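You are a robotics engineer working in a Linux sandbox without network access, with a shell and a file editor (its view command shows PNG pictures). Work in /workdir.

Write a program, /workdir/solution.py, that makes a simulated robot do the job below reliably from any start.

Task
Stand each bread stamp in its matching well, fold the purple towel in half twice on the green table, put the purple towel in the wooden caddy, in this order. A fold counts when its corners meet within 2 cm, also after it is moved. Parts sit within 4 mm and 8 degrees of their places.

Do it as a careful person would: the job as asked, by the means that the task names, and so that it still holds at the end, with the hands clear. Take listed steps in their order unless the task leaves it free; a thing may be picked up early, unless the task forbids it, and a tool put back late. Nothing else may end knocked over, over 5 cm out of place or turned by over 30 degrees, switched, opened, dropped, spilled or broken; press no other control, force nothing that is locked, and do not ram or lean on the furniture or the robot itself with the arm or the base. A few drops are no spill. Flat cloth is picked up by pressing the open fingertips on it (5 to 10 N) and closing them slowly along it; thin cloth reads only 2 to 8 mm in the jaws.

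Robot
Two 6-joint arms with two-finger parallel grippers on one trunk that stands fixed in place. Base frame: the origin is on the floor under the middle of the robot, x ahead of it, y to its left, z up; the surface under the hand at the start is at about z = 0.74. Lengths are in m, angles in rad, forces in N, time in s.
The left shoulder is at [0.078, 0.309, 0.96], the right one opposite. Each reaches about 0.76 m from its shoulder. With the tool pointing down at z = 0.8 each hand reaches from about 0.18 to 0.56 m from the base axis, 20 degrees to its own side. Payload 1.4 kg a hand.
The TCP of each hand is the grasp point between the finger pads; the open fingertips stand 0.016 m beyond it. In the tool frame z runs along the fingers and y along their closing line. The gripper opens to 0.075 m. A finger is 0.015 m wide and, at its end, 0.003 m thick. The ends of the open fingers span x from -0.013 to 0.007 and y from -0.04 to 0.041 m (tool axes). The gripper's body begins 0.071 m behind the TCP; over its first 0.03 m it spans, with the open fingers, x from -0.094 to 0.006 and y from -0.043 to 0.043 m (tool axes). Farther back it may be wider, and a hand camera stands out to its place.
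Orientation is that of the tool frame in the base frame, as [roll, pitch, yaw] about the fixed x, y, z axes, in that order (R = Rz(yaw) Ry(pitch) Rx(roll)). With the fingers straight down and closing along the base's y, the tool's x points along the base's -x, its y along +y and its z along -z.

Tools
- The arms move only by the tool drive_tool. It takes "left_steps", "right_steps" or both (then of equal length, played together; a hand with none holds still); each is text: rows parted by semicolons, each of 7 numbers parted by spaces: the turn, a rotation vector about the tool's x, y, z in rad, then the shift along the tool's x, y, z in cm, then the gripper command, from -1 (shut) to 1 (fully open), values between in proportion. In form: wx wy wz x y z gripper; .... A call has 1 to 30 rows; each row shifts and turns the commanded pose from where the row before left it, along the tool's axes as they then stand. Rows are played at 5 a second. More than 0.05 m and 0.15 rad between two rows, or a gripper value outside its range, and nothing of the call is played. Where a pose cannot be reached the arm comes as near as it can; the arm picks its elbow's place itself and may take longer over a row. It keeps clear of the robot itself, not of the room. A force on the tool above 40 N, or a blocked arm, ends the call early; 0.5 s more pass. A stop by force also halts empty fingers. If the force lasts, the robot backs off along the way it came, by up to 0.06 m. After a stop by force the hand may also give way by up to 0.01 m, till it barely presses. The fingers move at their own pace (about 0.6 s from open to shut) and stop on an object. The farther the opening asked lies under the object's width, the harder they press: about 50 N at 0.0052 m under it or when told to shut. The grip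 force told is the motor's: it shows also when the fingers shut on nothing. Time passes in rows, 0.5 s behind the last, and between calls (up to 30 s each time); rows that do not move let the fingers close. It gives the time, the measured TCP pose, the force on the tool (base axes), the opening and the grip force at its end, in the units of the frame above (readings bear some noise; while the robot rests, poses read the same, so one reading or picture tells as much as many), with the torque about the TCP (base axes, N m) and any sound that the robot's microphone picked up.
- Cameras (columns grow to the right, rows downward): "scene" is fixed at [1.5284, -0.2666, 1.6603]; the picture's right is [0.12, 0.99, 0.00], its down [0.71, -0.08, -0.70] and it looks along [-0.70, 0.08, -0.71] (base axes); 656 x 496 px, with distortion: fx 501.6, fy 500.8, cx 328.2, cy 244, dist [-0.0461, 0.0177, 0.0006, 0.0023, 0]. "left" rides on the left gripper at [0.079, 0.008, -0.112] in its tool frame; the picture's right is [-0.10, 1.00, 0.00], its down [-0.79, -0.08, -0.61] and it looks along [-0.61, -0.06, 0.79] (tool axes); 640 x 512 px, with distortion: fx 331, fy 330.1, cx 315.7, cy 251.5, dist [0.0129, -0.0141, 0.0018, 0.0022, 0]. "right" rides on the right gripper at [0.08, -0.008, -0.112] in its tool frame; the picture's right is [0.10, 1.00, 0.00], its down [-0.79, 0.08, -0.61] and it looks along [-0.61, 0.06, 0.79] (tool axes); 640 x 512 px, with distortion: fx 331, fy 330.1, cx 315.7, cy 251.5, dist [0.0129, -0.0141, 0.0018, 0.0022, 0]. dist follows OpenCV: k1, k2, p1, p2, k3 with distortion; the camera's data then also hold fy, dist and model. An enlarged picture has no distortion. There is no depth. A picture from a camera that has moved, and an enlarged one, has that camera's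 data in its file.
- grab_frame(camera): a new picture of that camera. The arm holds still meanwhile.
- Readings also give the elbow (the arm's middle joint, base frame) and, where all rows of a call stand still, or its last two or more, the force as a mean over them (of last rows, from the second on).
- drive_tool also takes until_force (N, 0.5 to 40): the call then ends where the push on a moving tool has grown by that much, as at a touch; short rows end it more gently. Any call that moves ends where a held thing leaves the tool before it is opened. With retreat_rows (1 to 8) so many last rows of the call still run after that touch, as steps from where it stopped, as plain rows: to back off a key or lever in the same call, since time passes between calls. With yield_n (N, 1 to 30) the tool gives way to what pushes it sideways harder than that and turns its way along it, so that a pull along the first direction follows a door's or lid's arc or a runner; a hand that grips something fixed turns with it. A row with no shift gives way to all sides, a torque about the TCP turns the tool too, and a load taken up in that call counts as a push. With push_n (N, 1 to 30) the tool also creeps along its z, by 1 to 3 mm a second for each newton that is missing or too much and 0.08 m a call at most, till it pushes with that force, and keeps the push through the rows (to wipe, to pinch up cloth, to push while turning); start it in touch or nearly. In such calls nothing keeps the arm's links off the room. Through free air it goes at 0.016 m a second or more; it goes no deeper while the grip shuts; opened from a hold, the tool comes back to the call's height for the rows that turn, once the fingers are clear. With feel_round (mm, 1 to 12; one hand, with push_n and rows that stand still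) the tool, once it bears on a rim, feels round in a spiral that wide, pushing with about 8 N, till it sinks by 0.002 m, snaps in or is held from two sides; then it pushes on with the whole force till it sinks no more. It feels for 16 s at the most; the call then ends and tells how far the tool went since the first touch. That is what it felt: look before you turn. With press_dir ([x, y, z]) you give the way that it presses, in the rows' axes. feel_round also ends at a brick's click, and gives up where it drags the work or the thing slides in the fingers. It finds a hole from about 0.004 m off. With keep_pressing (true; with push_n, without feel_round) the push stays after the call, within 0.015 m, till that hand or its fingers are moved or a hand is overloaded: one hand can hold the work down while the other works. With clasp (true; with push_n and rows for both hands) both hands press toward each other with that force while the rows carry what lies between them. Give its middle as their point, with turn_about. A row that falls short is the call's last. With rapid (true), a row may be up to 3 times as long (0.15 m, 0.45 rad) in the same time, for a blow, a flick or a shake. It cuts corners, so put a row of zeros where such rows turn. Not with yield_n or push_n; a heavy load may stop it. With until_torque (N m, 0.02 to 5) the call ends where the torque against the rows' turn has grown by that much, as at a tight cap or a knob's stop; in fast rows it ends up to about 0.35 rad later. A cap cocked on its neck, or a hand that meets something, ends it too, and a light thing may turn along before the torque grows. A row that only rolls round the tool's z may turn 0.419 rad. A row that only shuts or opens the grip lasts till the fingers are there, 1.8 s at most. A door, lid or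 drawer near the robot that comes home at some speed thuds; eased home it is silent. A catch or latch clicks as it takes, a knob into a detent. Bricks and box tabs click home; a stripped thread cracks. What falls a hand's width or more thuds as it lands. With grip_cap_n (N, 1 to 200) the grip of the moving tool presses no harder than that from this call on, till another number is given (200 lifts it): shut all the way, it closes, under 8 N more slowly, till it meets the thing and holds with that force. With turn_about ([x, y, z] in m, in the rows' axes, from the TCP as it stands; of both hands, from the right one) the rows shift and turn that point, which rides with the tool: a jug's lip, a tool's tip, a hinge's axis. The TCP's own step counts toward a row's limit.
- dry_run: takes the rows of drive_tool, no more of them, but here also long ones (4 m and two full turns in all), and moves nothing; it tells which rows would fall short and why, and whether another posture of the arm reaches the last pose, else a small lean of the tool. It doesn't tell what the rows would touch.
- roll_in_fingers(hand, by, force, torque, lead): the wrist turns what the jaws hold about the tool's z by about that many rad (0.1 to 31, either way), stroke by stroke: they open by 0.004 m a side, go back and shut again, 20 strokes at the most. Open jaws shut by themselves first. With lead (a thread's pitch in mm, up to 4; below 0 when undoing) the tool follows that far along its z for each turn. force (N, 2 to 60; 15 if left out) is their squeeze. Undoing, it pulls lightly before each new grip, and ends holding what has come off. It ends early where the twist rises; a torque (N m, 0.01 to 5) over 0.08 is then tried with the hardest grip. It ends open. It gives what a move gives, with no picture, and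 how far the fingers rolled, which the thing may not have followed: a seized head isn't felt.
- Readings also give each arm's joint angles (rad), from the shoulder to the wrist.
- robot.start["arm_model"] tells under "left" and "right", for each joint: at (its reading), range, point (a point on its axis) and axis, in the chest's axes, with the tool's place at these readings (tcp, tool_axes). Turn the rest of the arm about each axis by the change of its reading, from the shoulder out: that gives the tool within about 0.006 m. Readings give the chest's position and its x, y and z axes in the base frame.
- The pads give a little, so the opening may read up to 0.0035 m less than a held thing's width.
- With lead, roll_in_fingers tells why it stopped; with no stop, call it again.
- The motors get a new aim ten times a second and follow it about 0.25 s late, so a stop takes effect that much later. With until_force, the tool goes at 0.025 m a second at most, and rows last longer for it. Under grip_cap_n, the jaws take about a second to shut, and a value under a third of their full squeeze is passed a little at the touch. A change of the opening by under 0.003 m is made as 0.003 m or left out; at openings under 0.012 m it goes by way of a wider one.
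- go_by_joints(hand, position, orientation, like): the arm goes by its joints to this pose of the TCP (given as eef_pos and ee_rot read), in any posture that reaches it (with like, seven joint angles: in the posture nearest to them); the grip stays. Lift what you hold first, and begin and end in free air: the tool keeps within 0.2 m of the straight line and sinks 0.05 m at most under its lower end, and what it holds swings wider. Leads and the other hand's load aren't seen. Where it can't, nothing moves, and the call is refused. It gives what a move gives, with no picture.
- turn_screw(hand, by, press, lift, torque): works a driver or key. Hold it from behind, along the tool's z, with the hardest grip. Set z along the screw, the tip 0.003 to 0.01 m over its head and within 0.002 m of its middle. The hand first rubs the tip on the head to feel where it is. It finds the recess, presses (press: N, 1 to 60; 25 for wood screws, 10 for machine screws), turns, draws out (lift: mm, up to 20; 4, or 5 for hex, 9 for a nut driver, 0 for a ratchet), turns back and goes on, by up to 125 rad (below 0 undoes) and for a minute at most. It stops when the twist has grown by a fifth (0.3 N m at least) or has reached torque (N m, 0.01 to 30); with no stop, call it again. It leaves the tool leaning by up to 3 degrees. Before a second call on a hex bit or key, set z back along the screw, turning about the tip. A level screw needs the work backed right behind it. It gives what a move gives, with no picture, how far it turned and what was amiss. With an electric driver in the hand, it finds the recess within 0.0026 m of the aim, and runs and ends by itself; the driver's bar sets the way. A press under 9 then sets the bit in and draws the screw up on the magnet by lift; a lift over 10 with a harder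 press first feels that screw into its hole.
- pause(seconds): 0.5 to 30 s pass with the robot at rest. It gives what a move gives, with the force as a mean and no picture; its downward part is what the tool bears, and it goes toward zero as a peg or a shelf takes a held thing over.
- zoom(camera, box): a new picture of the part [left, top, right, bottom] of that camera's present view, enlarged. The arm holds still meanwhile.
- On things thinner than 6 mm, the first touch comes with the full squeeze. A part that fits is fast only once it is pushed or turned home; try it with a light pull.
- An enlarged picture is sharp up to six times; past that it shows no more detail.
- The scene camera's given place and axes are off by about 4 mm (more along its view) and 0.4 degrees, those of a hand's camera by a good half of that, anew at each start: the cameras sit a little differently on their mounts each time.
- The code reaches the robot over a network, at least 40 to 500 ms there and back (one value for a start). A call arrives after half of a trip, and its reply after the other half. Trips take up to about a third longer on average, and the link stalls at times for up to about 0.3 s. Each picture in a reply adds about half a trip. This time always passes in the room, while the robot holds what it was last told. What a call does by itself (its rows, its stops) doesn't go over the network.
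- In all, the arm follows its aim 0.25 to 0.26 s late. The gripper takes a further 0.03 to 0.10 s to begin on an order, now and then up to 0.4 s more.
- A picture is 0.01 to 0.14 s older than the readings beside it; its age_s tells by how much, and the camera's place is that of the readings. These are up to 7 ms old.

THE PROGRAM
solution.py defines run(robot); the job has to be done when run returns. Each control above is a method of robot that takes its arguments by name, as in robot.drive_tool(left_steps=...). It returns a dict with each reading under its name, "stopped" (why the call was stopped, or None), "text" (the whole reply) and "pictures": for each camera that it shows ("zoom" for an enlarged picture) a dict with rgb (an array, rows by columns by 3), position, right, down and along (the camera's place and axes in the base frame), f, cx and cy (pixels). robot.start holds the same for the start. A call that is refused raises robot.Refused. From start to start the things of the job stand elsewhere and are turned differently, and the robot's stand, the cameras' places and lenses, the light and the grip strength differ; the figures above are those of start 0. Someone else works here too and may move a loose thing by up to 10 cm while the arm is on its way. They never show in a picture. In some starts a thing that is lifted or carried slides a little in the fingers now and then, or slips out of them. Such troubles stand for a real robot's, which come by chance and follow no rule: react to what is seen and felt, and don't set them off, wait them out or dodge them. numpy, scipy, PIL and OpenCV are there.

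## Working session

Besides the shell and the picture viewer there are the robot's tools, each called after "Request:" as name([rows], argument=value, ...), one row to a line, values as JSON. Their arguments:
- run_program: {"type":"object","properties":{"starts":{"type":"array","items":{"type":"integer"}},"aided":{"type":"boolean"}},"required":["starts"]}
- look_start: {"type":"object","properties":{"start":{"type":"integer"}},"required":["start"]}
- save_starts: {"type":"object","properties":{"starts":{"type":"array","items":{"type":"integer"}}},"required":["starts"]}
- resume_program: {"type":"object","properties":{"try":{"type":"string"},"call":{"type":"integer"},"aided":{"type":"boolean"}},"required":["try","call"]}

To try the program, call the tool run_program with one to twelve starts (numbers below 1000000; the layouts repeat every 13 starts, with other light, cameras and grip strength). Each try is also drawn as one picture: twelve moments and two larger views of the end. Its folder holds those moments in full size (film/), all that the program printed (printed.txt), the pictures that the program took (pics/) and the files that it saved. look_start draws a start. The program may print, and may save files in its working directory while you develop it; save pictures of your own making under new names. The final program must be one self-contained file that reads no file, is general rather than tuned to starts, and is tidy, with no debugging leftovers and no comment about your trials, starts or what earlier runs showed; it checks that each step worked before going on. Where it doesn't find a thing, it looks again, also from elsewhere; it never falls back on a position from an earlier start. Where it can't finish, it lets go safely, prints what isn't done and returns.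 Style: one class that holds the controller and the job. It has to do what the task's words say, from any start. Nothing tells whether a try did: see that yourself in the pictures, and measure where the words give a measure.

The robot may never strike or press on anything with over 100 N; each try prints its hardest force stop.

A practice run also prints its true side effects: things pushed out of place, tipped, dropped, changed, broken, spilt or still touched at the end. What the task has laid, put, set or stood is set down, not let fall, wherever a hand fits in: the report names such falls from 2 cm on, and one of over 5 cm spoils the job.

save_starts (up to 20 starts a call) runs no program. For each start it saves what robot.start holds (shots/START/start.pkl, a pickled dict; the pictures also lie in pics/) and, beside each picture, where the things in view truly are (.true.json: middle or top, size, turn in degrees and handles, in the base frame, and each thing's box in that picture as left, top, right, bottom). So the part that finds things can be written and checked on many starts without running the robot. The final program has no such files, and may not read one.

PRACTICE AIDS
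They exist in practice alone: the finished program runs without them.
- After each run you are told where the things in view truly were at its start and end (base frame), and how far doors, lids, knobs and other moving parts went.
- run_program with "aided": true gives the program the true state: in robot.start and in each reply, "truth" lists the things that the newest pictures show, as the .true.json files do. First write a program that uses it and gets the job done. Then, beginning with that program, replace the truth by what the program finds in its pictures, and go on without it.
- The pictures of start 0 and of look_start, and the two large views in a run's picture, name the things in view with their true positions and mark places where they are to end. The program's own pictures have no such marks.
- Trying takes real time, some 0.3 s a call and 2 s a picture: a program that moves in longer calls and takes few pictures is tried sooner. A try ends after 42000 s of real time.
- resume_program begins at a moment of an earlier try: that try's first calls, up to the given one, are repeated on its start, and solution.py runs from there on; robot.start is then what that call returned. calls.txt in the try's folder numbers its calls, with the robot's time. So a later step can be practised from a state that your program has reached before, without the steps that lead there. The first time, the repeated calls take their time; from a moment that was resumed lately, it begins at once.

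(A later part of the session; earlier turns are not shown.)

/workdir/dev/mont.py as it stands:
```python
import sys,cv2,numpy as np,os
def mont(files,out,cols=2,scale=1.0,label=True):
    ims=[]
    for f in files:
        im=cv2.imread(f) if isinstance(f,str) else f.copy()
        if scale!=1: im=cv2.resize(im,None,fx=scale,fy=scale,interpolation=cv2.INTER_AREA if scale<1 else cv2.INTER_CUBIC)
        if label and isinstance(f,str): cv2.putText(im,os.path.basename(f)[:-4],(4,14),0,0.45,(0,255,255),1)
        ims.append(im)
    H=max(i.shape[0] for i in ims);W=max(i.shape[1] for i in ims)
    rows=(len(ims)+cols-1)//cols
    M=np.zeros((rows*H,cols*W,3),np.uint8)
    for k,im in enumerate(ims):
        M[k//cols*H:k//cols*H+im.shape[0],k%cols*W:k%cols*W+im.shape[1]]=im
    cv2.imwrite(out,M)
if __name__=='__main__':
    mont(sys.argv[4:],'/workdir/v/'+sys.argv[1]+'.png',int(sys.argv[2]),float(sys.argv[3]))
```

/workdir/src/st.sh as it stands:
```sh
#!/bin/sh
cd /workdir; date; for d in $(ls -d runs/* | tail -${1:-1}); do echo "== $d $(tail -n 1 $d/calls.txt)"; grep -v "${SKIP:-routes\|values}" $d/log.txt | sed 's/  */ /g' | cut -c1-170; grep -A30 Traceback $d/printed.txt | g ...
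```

```bash
cd /workdir; SKIP='routes\|lag' sh src/st.sh 2
```

```text
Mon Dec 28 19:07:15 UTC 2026
== runs/087_start1 67 161.4 s zoom
CAL off [0.0001 0.0003 0. ] yaw 0.005965465932554325 corner [ 0.2681 -0.5317 0.74 ] chi 0.28 83 [ 1 0 0 -15 -2 35 -5 2 0 1 1 2 0 0 0] [ -1 2 2 37 -14 59 10 -3 -2 -1 0 -3 
===== fold_lengthwise 20 real 108
TOWEL flat #21 [[0.595, -0.039, 0.741], [0.278, -0.057, 0.742], [0.301, -0.518, 0.741], [0.618, -0.5, 0.741]] 1-0, 2-3 [-317 -18 1] [-317 -18 0] top 0.742 open 1.0
 found [ 0.4508 -0.2797 0.74 ] [ 0.448 -0.2785 0.7413] 0.05372847512431519 True
 note #23 shift [-0.005 -0.004 0. ] score 0.9222999811172485
 note #24 shift [-0.002 0.005 0. ] score 0.9027000069618225
 note #25 misses [[ 0.0017 0.0019 0. ]
 [-0.0046 -0.0016 0. ]]
 note #26 misses [[-0.0002 -0. 0. ]
 [ 0.001 -0.002 0. ]]
 note #28 off [[-0.0022 -0.0004 0. ]
 [-0.0017 0.0018 0. ]] w [0.0021 0.0021] grip [33.9 34.2]
 note #29 w [0.0021 0.0021] grip [34.8 34.4]
TOWEL seen #32 [[0.292, 0.012, 0.741], [0.284, 0.007, 0.743], [0.285, -0.453, 0.743], [0.283, -0.445, 0.741]] 1-0, 2-3 [-8 -5 2] [ 2 -8 2] top 0.756 open 0.52
===== fold_across 32 real 257
TOWEL seen #33 [[0.292, 0.012, 0.741], [0.284, 0.007, 0.743], [0.285, -0.453, 0.743], [0.283, -0.445, 0.741]] 1-0, 2-3 [-8 -5 2] [ 2 -8 2] top 0.756 open 0.52
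 note #33 length 0.471 breadth 0.163 corner [0.2857 0.0047 0.74 ] tail [0.4596 0.0072 0. ] angle 1.5708 overhang -0.0767
 note #33 slide [ 0. 0. -1.] jaws [1. 0. 0.] shift [ 0.0155 -0.1427 0. ] angle 0.0
TOWEL seen #37 [[0.303, -0.127, 0.741], [0.295, -0.133, 0.744], [0.301, -0.547, 0.688], [0.301, -0.541, 0.69]] 1-0, 2-3 [-8 -6 3] [ 0 -6 -2] top 0.756 open 0.47
 note #37 length 0.421 breadth 0.172 corner [ 0.2979 -0.1345 0.74 ] tail [0.4596 0.0072 0. ] angle 1.5708 overhang 0.0625
 note #40 misses [[-0.0008 0.0006 0. ]]
 note #44 off [[ 0.0036 -0.0059 0. ]] w [0.0036] grip [35.3]
 note #44 corner [ 0.2979 -0.1345 0.74 ] close [ 0.2979 -0.1322 0.74 ] bite [ 0.3733 -0.1798 0.74 ] tail [ 0.304 -0.5942 0.74 ] end [ 0.3603 -0.5545 0.74 ]
 note #45 trail [ 0.0011 -0.0002 0. ] z 0.774
 note #46 miss [0.0004 0.0003 0.009 ] w 0.0034
TOWEL seen #49 at [ 0.309 -0.53 0.642] loop,closed,up [-22 -11 23] [-20 -18 16] [-8 5 -3] max 34 top 0.762 open 0.18
===== stow_towel 49 real 406
TOWEL seen #50 at [ 0.309 -0.53 0.642] loop,closed,up [-22 -11 23] [-20 -18 16] [-8 5 -3] max 34 top 0.762 open 0.18
 note #50 length 0.1586 breadth 0.2004 miss [-0.0605 -0.4065 0. ] angle 0.5478
 note #50 slide [ 0. 0. -1.] jaws [0.4646 0.8855 0. ] shift [0.0605 0.4065 0. ] angle 0.6026
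TOWEL seen #54 at [ 0.45 -0.241 0.741] loop,closed,up [ 22 -21 2] [ 16 -23 0] [-1 -1 2] max 30 top 0.761 open 0.28
 note #54 length 0.2512 breadth 0.1818 miss [0.0059 0.0045 0. ] angle -0.0985
 note #56 edge [0.3911 0.0169 0.74 ] close [0.3978 0.0086 0.74 ] side [-0.0003 -0.0002 0. ]
 note #57 misses [[-0.0023 0.0024 0. ]]
 note #61 off [[ 0.0072 -0.0036 0. ]] w [0.0109] grip [32.6]
TOWEL up #63 at [ 0.436 -0.243 0.741] loop,closed,up [ 27 -18 3] [ 17 -21 0] [-2 -1 2] max 33 top 0.818 open 0.26
 widths 0.0107 0.0749
 note #65 caddy_share 0.868 moved [ 0.0001 -0. 0. ] shift [0 0] score 0.8553000092506409
 note #67 caddy_share 0.8172 moved [ 0.0001 -0. 0. ] shift [0 0] score 0.8216000199317932
  File "solution.py", line 1492, in held
    return self.reaching(LEFT, point, turn(part * angle * Z) @ axes, *rest, **named)
  File "solution.py", line 1243, in reaching
    return self.leaning(hand, point, axes, unit(flat(point) - flat(shoulder(hand))), *rest, **named)
  File "solution.py", line 1240, in leaning
    raise Trouble(f"the {hand} hand can't reach {point.round(2)}")
<run_path>.Trouble: the left hand can't reach [0.46 0.13 0.81]
== runs/087_start3 32 67.6 s drive_tool
CAL off [ 0.0003 -0.0011 0. ] yaw 0.0005199495344604005 corner [ 0.3183 -0.4831 0.74 ] chi 0.25 83 [ 0 -1 1 19 -21 17 4 3 -1 -1 1 1 0 1 1] [ 0 0 0 -20 -17 -30 -4 -2 1 0 1
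===== fold_lengthwise 20 real 95
TOWEL flat #21 [[0.656, -0.088, 0.741], [0.342, -0.045, 0.742], [0.288, -0.501, 0.713], [0.589, -0.495, 0.679]] 1-0, 2-3 [-314 43 1] [-301 -6 34] top 0.745 open 0.95
 found [ 0.4766 -0.3032 0.74 ] [ 0.4688 -0.2823 0.7188] -0.09732338580395465 False
 note #21 slide [ 0. 0. -1.] jaws [0.0972 0.9953 0. ] shift [-0.0663 0.1278 0. ] angle 0
TOWEL flat #25 [[0.591, 0.028, 0.741], [0.304, 0.092, 0.708], [0.312, -0.355, 0.607], [0.49, -0.423, 0.741]] 1-0, 2-3 [-287 64 -33] [-178 68 -134] top 0.747 open 0.78
 found [ 0.3855 -0.165 0.74 ] [ 0.4243 -0.1645 0.6993] -0.21511859797705424 True
 note #27 shift [-0.004 -0.002 0. ] score 0.9394999742507935
 note #28 shift [0.002 0.002 0. ] score 0.9154999852180481
 note #29 misses [[ 0.0003 -0.0007 0. ]
 [-0.0018 -0.0007 0. ]]
 note #31 off [[ 0.0004 -0.0007 0. ]
 [-0.0017 -0.0005 0. ]] w [0.0019 0.0019] grip [50.1 50.4]
 note #32 w [0.0019 0.0019] grip [49.9 50.1]
  File "solution.py", line 726, in lead
    stop = self.drive(plans, pace)
  File "solution.py", line 1545, in drive
    r = super().drive(*a, **k)
  File "solution.py", line 713, in drive
    raise Trouble(f"the {hand} hand can't reach that far")
<run_path>.Trouble: the left hand can't reach that far
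```

```bash
cd /workdir; python dev/mont.py a 3 0.8 $(ls runs/087_start1/pics/*.png | tail -10 | grep -v XX| sed -n '1,9p'); grep "note #4[0-4]\|note #5[7-9]\|note #6[01]" runs/087_start1/log.txt; ls runs/087_start1/pics/*.png | tail -12; grep lag runs/087_start3/log.txt
```

```text
  note #40 misses [[-0.0008  0.0006  0.    ]]
  note #41 lag 0.0036 z 0.7391
  note #42 lag 0.0028 z 0.739
  note #43 lag -0.0027 z 0.7398
  note #44 off [[ 0.0036 -0.0059  0.    ]] w [0.0036] grip [35.3]
  note #44 corner [ 0.2979 -0.1345  0.74  ] close [ 0.2979 -0.1322  0.74  ] bite [ 0.3733 -0.1798  0.74  ] tail [ 0.304  -0.5942  0.74  ] end [ 0.3603 -0.5545  0.74  ]
  note #57 misses [[-0.0023  0.0024  0.    ]]
  note #58 lag 0.0044 z 0.7434
  note #59 lag 0.0058 z 0.7426
  note #60 lag -0.0092 z 0.7427
  note #61 off [[ 0.0072 -0.0036  0.    ]] w [0.0109] grip [32.6]
runs/087_start1/pics/030_right.png
runs/087_start1/pics/041_zoom.png
runs/087_start1/pics/043_zoom.png
runs/087_start1/pics/049_zoom.png
runs/087_start1/pics/051_right.png
runs/087_start1/pics/065_zoom.png
runs/087_start1/pics/066_zoom.png
runs/087_start1/pics/071_zoom.png
runs/087_start1/pics/074_left.png
runs/087_start1/pics/082_zoom.png
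runs/087_start1/pics/084_zoom.png
runs/087_start1/pics/087_zoom.png
  note #30 lag 0.0122 z 0.7421
  note #30 lag 0.012 z 0.7403
```

View /workdir/v/a.png

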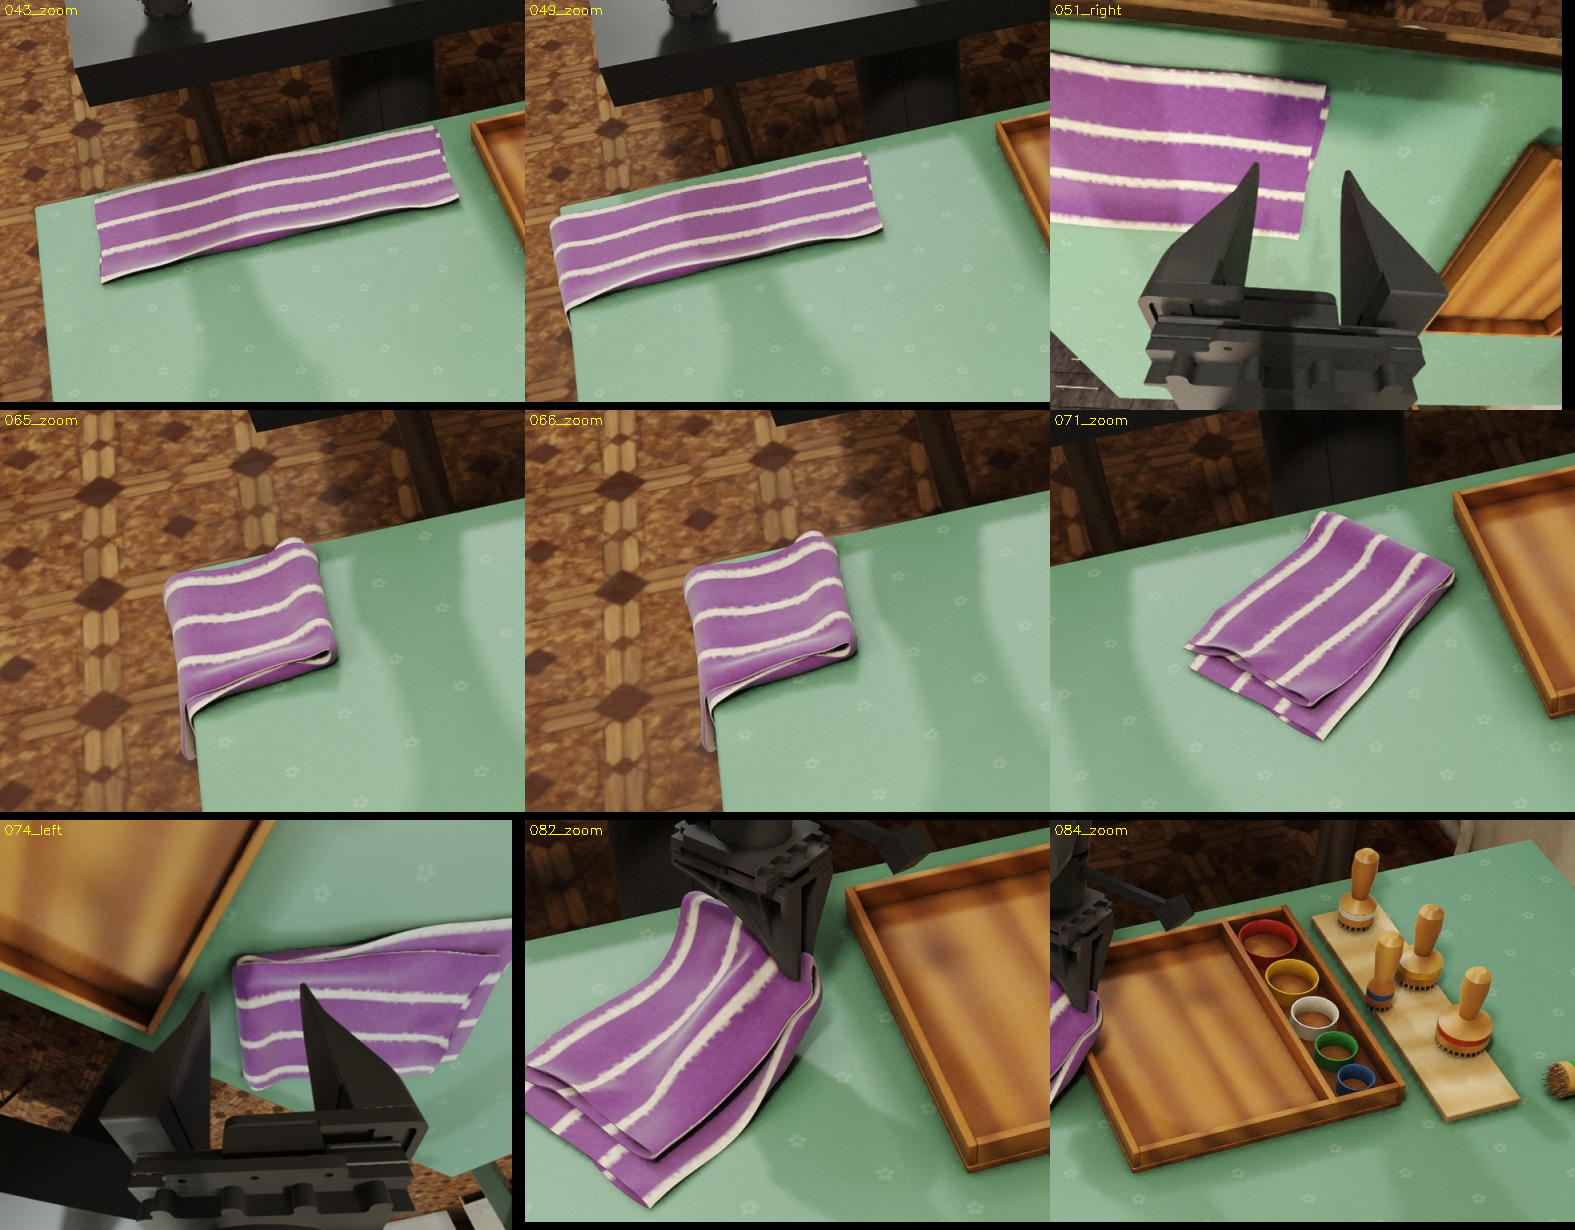

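```bash
cd /workdir; ls; ls src; wc -l src/*.py; cat src/build.sh; cat src/c_towel.py
```

```text
dev
log.txt
old
pics
runs
shots
solution.py
src
start0
v
a_clear.py
a_head.py
a_stamps.py
b_job.py
build.sh
c_a_stamps.py
c_b_stamps.py
c_towel.py
dev_tail.py
e63.py
e64.py
e65.py
e66.py
e67.py
last.sh
st.sh
x_cloth.py
   47 src/a_clear.py
  514 src/a_head.py
   97 src/a_stamps.py
  217 src/b_job.py
  106 src/c_a_stamps.py
  236 src/c_b_stamps.py
  306 src/c_towel.py
  106 src/dev_tail.py
    5 src/e63.py
   27 src/e64.py
   14 src/e65.py
    5 src/e66.py
    8 src/e67.py
    0 src/x_cloth.py
 1688 total
#!/bin/sh
# build.sh experiment.py
cd /workdir/src; cat a_head.py a_stamps.py a_clear.py b_job.py $(ls c_*.py 2>/dev/null) dev_tail.py x_cloth.py "$1" > ../solution.py; python -c "import ast;ast.parse(open('../solution.py').read())"

    # ---- handling cloth

    def tip(self, hand):
        return fingertips(*self.pose(hand))

    def cloth_axes(self, hand, points, across):
        """The most upright tool whose jaws close level along a direction and that reaches all the points, or None."""
        choices = []
        for sign, tilt in product((1, -1), np.arange(-0.6, 0.81, 0.05)):
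            axes = tool_axes(heading(sign * across) - np.pi / 2, tilt)
            room = min(self.room(hand, *tips_at(point, axes)[:2]) for point in points)
            choices.append((abs(tilt) + 20 * max(0, 0.08 - room) + 0.05 * abs(joints_of(hand, points[0], axes)[0][5]), room, axes))
        _, room, axes = min(choices, key=lambda choice: choice[0])
        return axes if room > 0.02 else None

    def leaning(self, hand, point, axes, way, *rest, **named):
        """The step to a point with the fingers leaned toward a way as little as the arm's reach allows."""
        for lean in np.arange(0, 1.2, 0.02):
            step = tips_at(point, turn(lean * np.cross(way, Z)) @ axes, *rest, **named)
            if self.room(hand, *step[:2]) > 0.06:
                return step
        raise Trouble(f"the {hand} hand can't reach {point.round(2)}")

    def reaching(self, hand, point, axes, *rest, **named):
        return self.leaning(hand, point, axes, unit(flat(point) - flat(shoulder(hand))), *rest, **named)

    def check_hold(self, *hands):
        if min(self.width(hand) for hand in hands) < 0.0012:
            raise Trouble("the towel is not in the fingers")

    def pinch(self, spots, axes, gap, inward=np.zeros(3), rise=0.0):
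        """Presses the open fingertips on the cloth and closes them along it; returns where they hold it.

        At an edge, the outer finger slides on the table to catch every layer, while the one that lies
        inward, higher by rise, stays still so that the layers don't slide on each other.
        """
        ways = {hand: level(heading(axes[hand][:, 1])) * np.sign(axes[hand][:, 1] @ inward) for hand in spots}
        aims, misses, push = dict(spots), dict.fromkeys(spots, 0), 4 if rise else 7

        def at(hand, height, opening, *rest):
            lean = turn(min(0.2, rise / max(opening, 0.02)) * np.cross(ways[hand], Z))
            return tips_at(aims[hand] + height * Z + ways[hand] * (gap - opening) / 2, lean @ axes[hand], opening, *rest)

        for _ in range(3):
            aims = {hand: aims[hand] - misses[hand] for hand in spots}
            self.lead({hand: [at(hand, 0.015 + 2 * rise, gap, 0), at(hand, 0.006, gap), at(hand, -0.001, gap, 4, 2)] for hand in spots})
            misses = {hand: flat(self.tip(hand)) - spots[hand] for hand in spots}
            self.note(misses=list(misses.values()))
            if max(abs(misses[hand] @ axes[hand][:, 1]) for hand in spots) < (0.004 if rise else 0.0025):
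                break
        aims = {hand: aims[hand] + 0.008 * ways[hand] for hand in spots}
        for opening in np.linspace(gap, 0.017, 4 if rise else 2)[1:]:
            if self.drive({hand: [Step(push=push), at(hand, -0.001, opening, push, 3 if rise else 6)] for hand in spots}):
                continue
            for hand in spots:
                lag = (gap - self.width(hand)) / 2 - (self.tip(hand) - spots[hand] - misses[hand]) @ ways[hand]
                aims[hand] = aims[hand] + np.clip(lag, -0.008, 0.008) * ways[hand]
                self.note(lag=lag, z=self.tip(hand)[2])
        self.drive({hand: [at(hand, -0.001, 0.0, push), Step(rows=3)] for hand in spots}, grip_cap_n=40)
        bites = {hand: flat(self.tip(hand)) for hand in spots}
        self.note(off=[bites[hand] - (spots[hand] + misses[hand] + ways[hand] * gap / 2) for hand in spots], w=[self.width(hand) for hand in spots], grip=[self.reading[hand + '_grip_force'] for hand in spots])
        for _ in range(3):
            weak = [hand for hand in spots if self.reading[hand + "_grip_force"] < 10]
            if weak:
                self.drive({hand: [tips_at(bites[hand], self.goal[hand].axes, push=0)] for hand in spots})
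                self.drive({hand: [Step(opening=self.width(hand) + 0.004), Step(opening=0.0), Step(rows=2)] for hand in weak})
                self.note(w=[self.width(hand) for hand in spots], grip=[self.reading[hand + '_grip_force'] for hand in spots])
        self.check_hold(*spots)
        return bites

    def slide(self, hand, points, angles, push, jaws=None, opening=FULL_OPENING):
        """Presses the open fingertips on cloth and leads it through these points, turned by these angles."""
        azimuths = np.arange(0, 2 * np.pi, 0.1) if jaws is None else heading(jaws) + np.array([-1, 1]) * np.pi / 2
        spins, choices = np.array([turn(angle * Z) for angle in angles]), []
        for azimuth, tilt in product(azimuths, np.arange(-0.6, 0.81, 0.1)):
            axes = spins @ tool_axes(azimuth, tilt)
            positions = points - axes @ FINGERTIP
            room, rolls = self.room(hand, positions + 0.03 * Z, axes).min(), self.joints(hand, positions, axes)[:, 5]
            if room > 0.02 and abs(np.diff(rolls)).max() < 2:
                choices.append((abs(tilt) + 20 * max(0, 0.15 - room) + 0.05 * abs(rolls).max(), positions, axes))
        for _, positions, axes in sorted(choices, key=lambda choice: choice[0]):
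            if hand_gaps(positions + 0.005 * Z, axes, opening, self.bodies()).min() > 0.006:
                break
        else:
            raise Trouble(f"the {hand} hand can't slide the towel there")
        leg = points[-1] - points[-2]
        positions[-1] += leg * min(0.3, 0.009 / (np.linalg.norm(leg) + 1e-9))  # as far as the soft joints trail
        steps = [Step(*pose) for pose in zip(positions, axes)]
        self.note(slide=axes[0][:, 2], jaws=axes[0][:, 1], shift=points[-1] - points[0], angle=angles[-1])
        self.travel(hand, Step(positions[0] + 0.035 * Z, axes[0], opening))
        self.lead({hand: [Step(positions[0] + 0.012 * Z), steps[0]._replace(push=push, rows=3), *steps[1:], Step(rows=1), Step(push=0),
                          Step(positions[-1] + 0.04 * Z)]}, 0.03)
        self.travel(hand, Step(*self.rest_pose(hand), FULL_OPENING))

    # ---- finding the towel

    def find_towel(self):
        """The open towel's middle and the directions of its sides, from its far edge."""
        for width in (0.75, 1.0):
            middle = self.table_corner + [0.2, 0.28, 0]
            view = self.scene_view(middle, width)
            points = towel_points(view, middle)
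            if len(points) > 0.55 * TOWEL_WIDTH * TOWEL_LENGTH * 1e6:
                far_left, far_right = corner_of(points, X + Y), corner_of(points, X - Y)
                along = unit(far_left - far_right)
                across = np.cross(along, Z)
                whole = np.linalg.norm(far_left - far_right) > TOWEL_LENGTH - 0.015
                far = (far_left + far_right) / 2 if whole else far_left - TOWEL_LENGTH / 2 * along
                return Record(view=view, middle=far - TOWEL_WIDTH / 2 * across, across=across, along=along, whole=whole)
        raise Trouble("the towel is not seen lying open")

    def find_folded(self, middle, width, way, height=0.003):
        """The rectangle around the folded towel. It is looked for around a point, then all over its side of the table."""
        for middle, width in ((middle, width), (self.table_corner + [0.2, 0.39, 0], 1.0)):
            view = self.scene_view(middle, width)
            points = towel_points(view, middle, height)
            pixels = project(view, points)
            if len(points) > 0.12 * TOWEL_WIDTH * TOWEL_LENGTH * 1e6 and (pixels > 4).all() and (pixels < np.array(view.image.shape[1::-1]) - 5).all():
                return rectangle_of(points, way)
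        raise Trouble("the towel is not seen")

    def find_strip(self):
        strip = self.find_folded(self.table_corner + [0.1, 0.29, 0], 0.7, Y)
        if strip.breadth > 0.2 or strip.length < 0.3:
            raise Trouble("the towel does not lie folded once")
        return strip

    def find_packet(self, middle, height=0.003):
        """The twice folded towel, whose length points to its loop."""
        packet = self.find_folded(middle, 0.5, self.loop, height)
        if packet.breadth > 0.22 or packet.length > 0.3:
            raise Trouble("the towel does not lie folded twice")
        self.loop = packet.along
        return packet

    # ---- folding

    def drag_towel(self, towel, shift):
        """Slides the open towel by the side that leads."""
        spots = [towel.middle + (TOWEL_LENGTH / 2 - 0.05) * np.sign(shift @ towel.along) * towel.along + part * towel.across
                 for part in np.arange(-0.11, 0.111, 0.01)]
        for spot in sorted(spots, key=lambda spot: -unit(spot - towel.middle) @ shift):
            ends = np.array([spot, spot + shift])
            if ends[:, 0].min() > self.table_corner[0] + 0.035 and self.cloth_axes(RIGHT, ends + 0.04 * Z, towel.along) is not None:
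                with suppress(Trouble):
                    return self.slide(RIGHT, ends - 0.002 * Z, [0, 0], 5, towel.along, 0.05)
        raise Trouble("the towel can't be slid within reach")

    def towel_within_reach(self):
        """Slides the towel till both hands reach its long middle line; returns it with their spots and axes."""
        for _ in range(4):
            towel = self.find_towel()
            spots = {hand: towel.middle + SIDE[hand] * HALF_SPAN * towel.along for hand in SIDE}
            axes = {hand: self.cloth_axes(hand, [spots[hand] + 0.03 * Z], towel.across) for hand in SIDE}
            if towel.whole and all(one is not None and one[2, 2] < -0.86 for one in axes.values()):
                return towel, spots, axes
            goal = flat([self.table_corner[0] + 0.075 + HALF_SPAN * abs(towel.along[0]),
                         self.caddy.t[1] - 0.17 - TOWEL_LENGTH / 2 * towel.along[1] - TOWEL_WIDTH / 2 * abs(towel.across[1])])
            self.drag_towel(towel, np.maximum(goal - towel.middle, [-0.07, -1, 0]))
        raise Trouble("the towel does not come within reach")

    def fold_lengthwise(self):
        """Lifts the towel by its long middle line, so that the halves hang together, and draws it back onto the table."""
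        towel, spots, axes = self.towel_within_reach()
        self.lead(self.swing({hand: tips_at(spots[hand] + 0.03 * Z, axes[hand], 0.04) for hand in SIDE}))
        for hand in SIDE:
            shift, score = cloth_shift(self.hand_view(hand), towel.view, spots[hand])
            self.note(shift=shift, score=score)
            if score < 0.0 or abs(shift).max() > 0.015:
                raise Trouble("the towel is not where it was")
            spots[hand] = spots[hand] + shift
        self.pinch(spots, axes, 0.04)
        edge = flat([self.table_corner[0], self.caddy.t[1] - 0.41])

        def held(hand, ahead, height, *rest, **named):
            straight = turn(-heading(towel.across) * Z) @ axes[hand]
            return tips_at(edge + [ahead, SIDE[hand] * HALF_SPAN, height], straight, *rest, **named)

        self.lead({hand: [tips_at(spots[hand] + 0.02 * Z, axes[hand], push=0, rows=2), held(hand, towel.middle[0] - edge[0] - 0.06, 0.13),
                          held(hand, -0.03, 0.17), held(hand, -0.03, 0.05)] for hand in SIDE}, 0.03)
        self.note(w=[self.width(hand) for hand in SIDE], grip=[self.reading[hand + '_grip_force'] for hand in SIDE])
        self.lead({hand: [held(hand, 0.09, 0.035), held(hand, 0.16, 0.015), held(hand, 0.172, 0.012, 0.024, rows=2),
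                          held(hand, 0.19, 0.012, rows=2), held(hand, 0.18, 0.065)] for hand in SIDE}, 0.02)
        self.park(*SIDE)
        self.find_strip()

    def strip_over_edge(self):
        """Slides the strip till its right end hangs over the table's edge; returns its two near corners as if it lay flat."""
        tail = None
        for _ in range(4):
            strip = self.find_strip()
            corner = corner_of(strip.points, strip.along - strip.across)
            mark = border_of(strip.points, corner - min(0.35, strip.length - 0.03) * strip.along, -strip.across)
            frame = turn(heading(mark - corner) * Z)
            if tail is None:
                tail = (corner_of(strip.points, -strip.along - strip.across) - corner) @ frame if strip.length > 0.44 else TOWEL_LENGTH * X
            overhang = self.table_corner[1] - (corner + frame @ tail)[1]
            self.note(length=strip.length, breadth=strip.breadth, corner=corner, tail=tail, angle=heading(strip.along), overhang=overhang)
            if 0.052 < overhang < 0.085 and abs(strip.along[0]) < 0.12 and corner[0] > self.table_corner[0]:
                return corner, corner + frame @ tail
            start = strip.middle + (strip.length / 2 - (0.365 if overhang < 0.06 else 0.085)) * strip.along
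            end = flat([self.table_corner[0] + 0.105, start[1] + overhang - 0.066])
            self.slide(RIGHT, np.array([start, end]), [0, angle_between(strip.along, Y)], 5, X, 0.06)
        raise Trouble("the strip does not come to the table's edge")

    def fold_across(self):
        """Lays the strip's left end on the right one. Let go beyond the table's edge, the pinched hem falls open."""
        corner, tail = self.strip_over_edge()
        along = unit(corner - tail)
        across = np.cross(along, Z)
        axes = tool_axes(heading(across), 0)
        self.travel(RIGHT, tips_at(corner + 0.03 * across - 0.014 * along + 0.08 * Z, axes, 0.048))
        points = towel_points(self.hand_view(RIGHT), corner, 0.003)
        close = corner_of(points, along - across)
        if np.linalg.norm(close - corner) > 0.015:
            raise Trouble("the towel is not where it was")
        bite = self.pinch({RIGHT: border_of(points, close + 0.072 * across, along) - 0.014 * along}, {RIGHT: axes}, 0.048, -along, 0.004)[RIGHT]
        end = bite + tail - corner + (2 * (close - bite) @ along - 0.012) * along - 0.018 * across
        span = (bite - end) @ along
        self.note(corner=corner, close=close, bite=bite, tail=tail, end=end)

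        def laid(back, height, lean, *rest, **named):
            return self.leaning(RIGHT, end + back * along + height * Z, turn(lean * across) @ tool_axes(heading(across), 0.1), X, *rest, **named)

        self.lead({RIGHT: [tips_at(bite + 0.02 * Z, axes, push=0, rows=2), laid(span - 0.05, 0.08, 0), laid(span - 0.14, 0.14, 0.1),
                           laid(0.13, 0.125, 0.2), laid(0.06, 0.06, 0.2), laid(0.03, 0.033, 0.17, rows=2)]}, 0.025)
        self.check_hold(RIGHT)
        target = end
        end = end + (end + 0.03 * along - self.tip(RIGHT)) * [1, 1, 0]
        self.note(trail=end - target, z=self.tip(RIGHT)[2])
        self.lead({RIGHT: [laid(0, 0.008, 0.15, rows=3)]})
        self.note(miss=self.tip(RIGHT) - target, w=self.width(RIGHT))
        self.lead({RIGHT: [Step(opening=0.04, rows=2), Step(rows=2), laid(-0.01, 0.1, 0)]})
        self.park(RIGHT)
        self.loop = along
        self.find_packet(end + 0.1 * along)

    # ---- stowing

    def in_caddy(self, x, y, height=0.0):
        return placed(self.caddy, np.array([x, y, height]))

    def packet_to_caddy(self):
        """Slides the folded towel to the caddy's side and turns it so that its closed corner leads."""
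        middle = self.table_corner + [0.1, 0.08, 0]
        for _ in range(5):
            packet = self.find_packet(middle)
            goal, way = self.in_caddy(-0.05, -0.305), turn(0.58 * Z) @ self.caddy.R[:, 1]
            middle, angle = packet.middle + (packet.length - 0.25) / 2 * packet.along, angle_between(packet.along, way)
            self.note(length=packet.length, breadth=packet.breadth, miss=middle - goal, angle=angle)
            if np.linalg.norm(middle - goal) < 0.016 and -0.15 < angle < 0.08:
                return packet
            inside = flat([middle[0], max(middle[1], self.table_corner[1] + 0.17)])
            self.slide(RIGHT, np.array([middle, inside, (inside + goal) / 2, goal]) + 0.003 * Z, [0, 0, 0.55 * angle, 1.1 * angle], 6)
            middle, self.loop = goal, way
        raise Trouble("the folded towel does not come to the caddy")

    def draw_in(self):
        """Takes the folded towel by its loop, draws it over the caddy's wall and turns it into the compartment."""
        packet = self.packet_to_caddy()
        along, across = packet.along, packet.across
        side = border_of(packet.points, packet.middle + 0.06 * along, across)
        edge, axes = border_of(packet.points, side - 0.025 * across, along, 0.01), tool_axes(heading(-across), 0)
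        self.travel(LEFT, self.reaching(LEFT, edge + 0.03 * (across - along) + 0.08 * Z, axes, 0.052))
        points = towel_points(self.hand_view(LEFT), edge, 0.01)
        close = border_of(points, edge, along, 0.01)
        self.note(edge=edge, close=close, side=border_of(points, side, across, 0.01) - side)
        if np.linalg.norm(close - edge) > 0.025 or np.linalg.norm(border_of(points, side, across, 0.01) - side) > 0.02:
            raise Trouble("the towel is not where it was")
        bite = self.pinch({LEFT: close - 0.017 * along}, {LEFT: axes}, 0.052, -along, 0.006)[LEFT]
        axes, angle = self.goal[LEFT].axes, angle_between(along, -self.caddy.R[:, 0])

        def held(point, part=0, *rest, **named):
            return self.reaching(LEFT, point, turn(part * angle * Z) @ axes, *rest, **named)

        self.go(held(bite + 0.02 * Z, push=0, rows=2), held(bite + 0.06 * Z), pace=0.025)
        self.peek(bite, "up")
        height = 0.068
        for x, y in ((-0.025, -0.135), (-0.015, -0.1), (-0.008, -0.065)):
            self.go(held(self.in_caddy(x, y, height)), pace=0.02)
            self.check_hold(LEFT)
            if self.follow_caddy(self.scene_view(self.well(WHITE), 0.55)) > 0.005:  # a low layer pushes at the wall
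                height += 0.03
                self.go(held(self.in_caddy(x, y - 0.03, height)), pace=0.02)
        self.go(held(self.in_caddy(0, -0.01, 0.04), 0.2), held(self.in_caddy(-0.028, 0.014, 0.03), 0.65),
                held(self.in_caddy(-0.076, 0.014, 0.022), 1.1), pace=0.02)
        self.loop = -self.caddy.R[:, 0]
        self.peek(self.in_caddy(0, -0.05), "turned")
        self.go(Step(opening=0.03, rows=2), Step(rows=1), held(self.in_caddy(-0.076, 0, 0.15), 1.1))
        self.park(LEFT)

    def stow_towel(self):
        """Brings the folded towel into the caddy and slides it till it lies clear of the walls."""
        if self.loop @ self.caddy.R[:, 0] > -0.9:
            self.draw_in()
        for slides in range(4):
            goal = self.in_caddy(-0.002, -0.034)
            packet = self.find_packet(goal, 0.012)
            angle, miss = angle_between(packet.along, -self.caddy.R[:, 0]), np.linalg.norm(packet.middle - goal)
            self.note(length=packet.length, breadth=packet.breadth, miss=packet.middle - goal, angle=angle)
            if miss + 0.1 * abs(angle) < 0.012 + 0.004 * slides:
                return
            if slides < 3:
                self.slide(LEFT, np.array([packet.middle, goal]) + 0.011 * Z, [0, 1.1 * angle], 7)
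        raise Trouble("the towel does not lie flat in the caddy")
```

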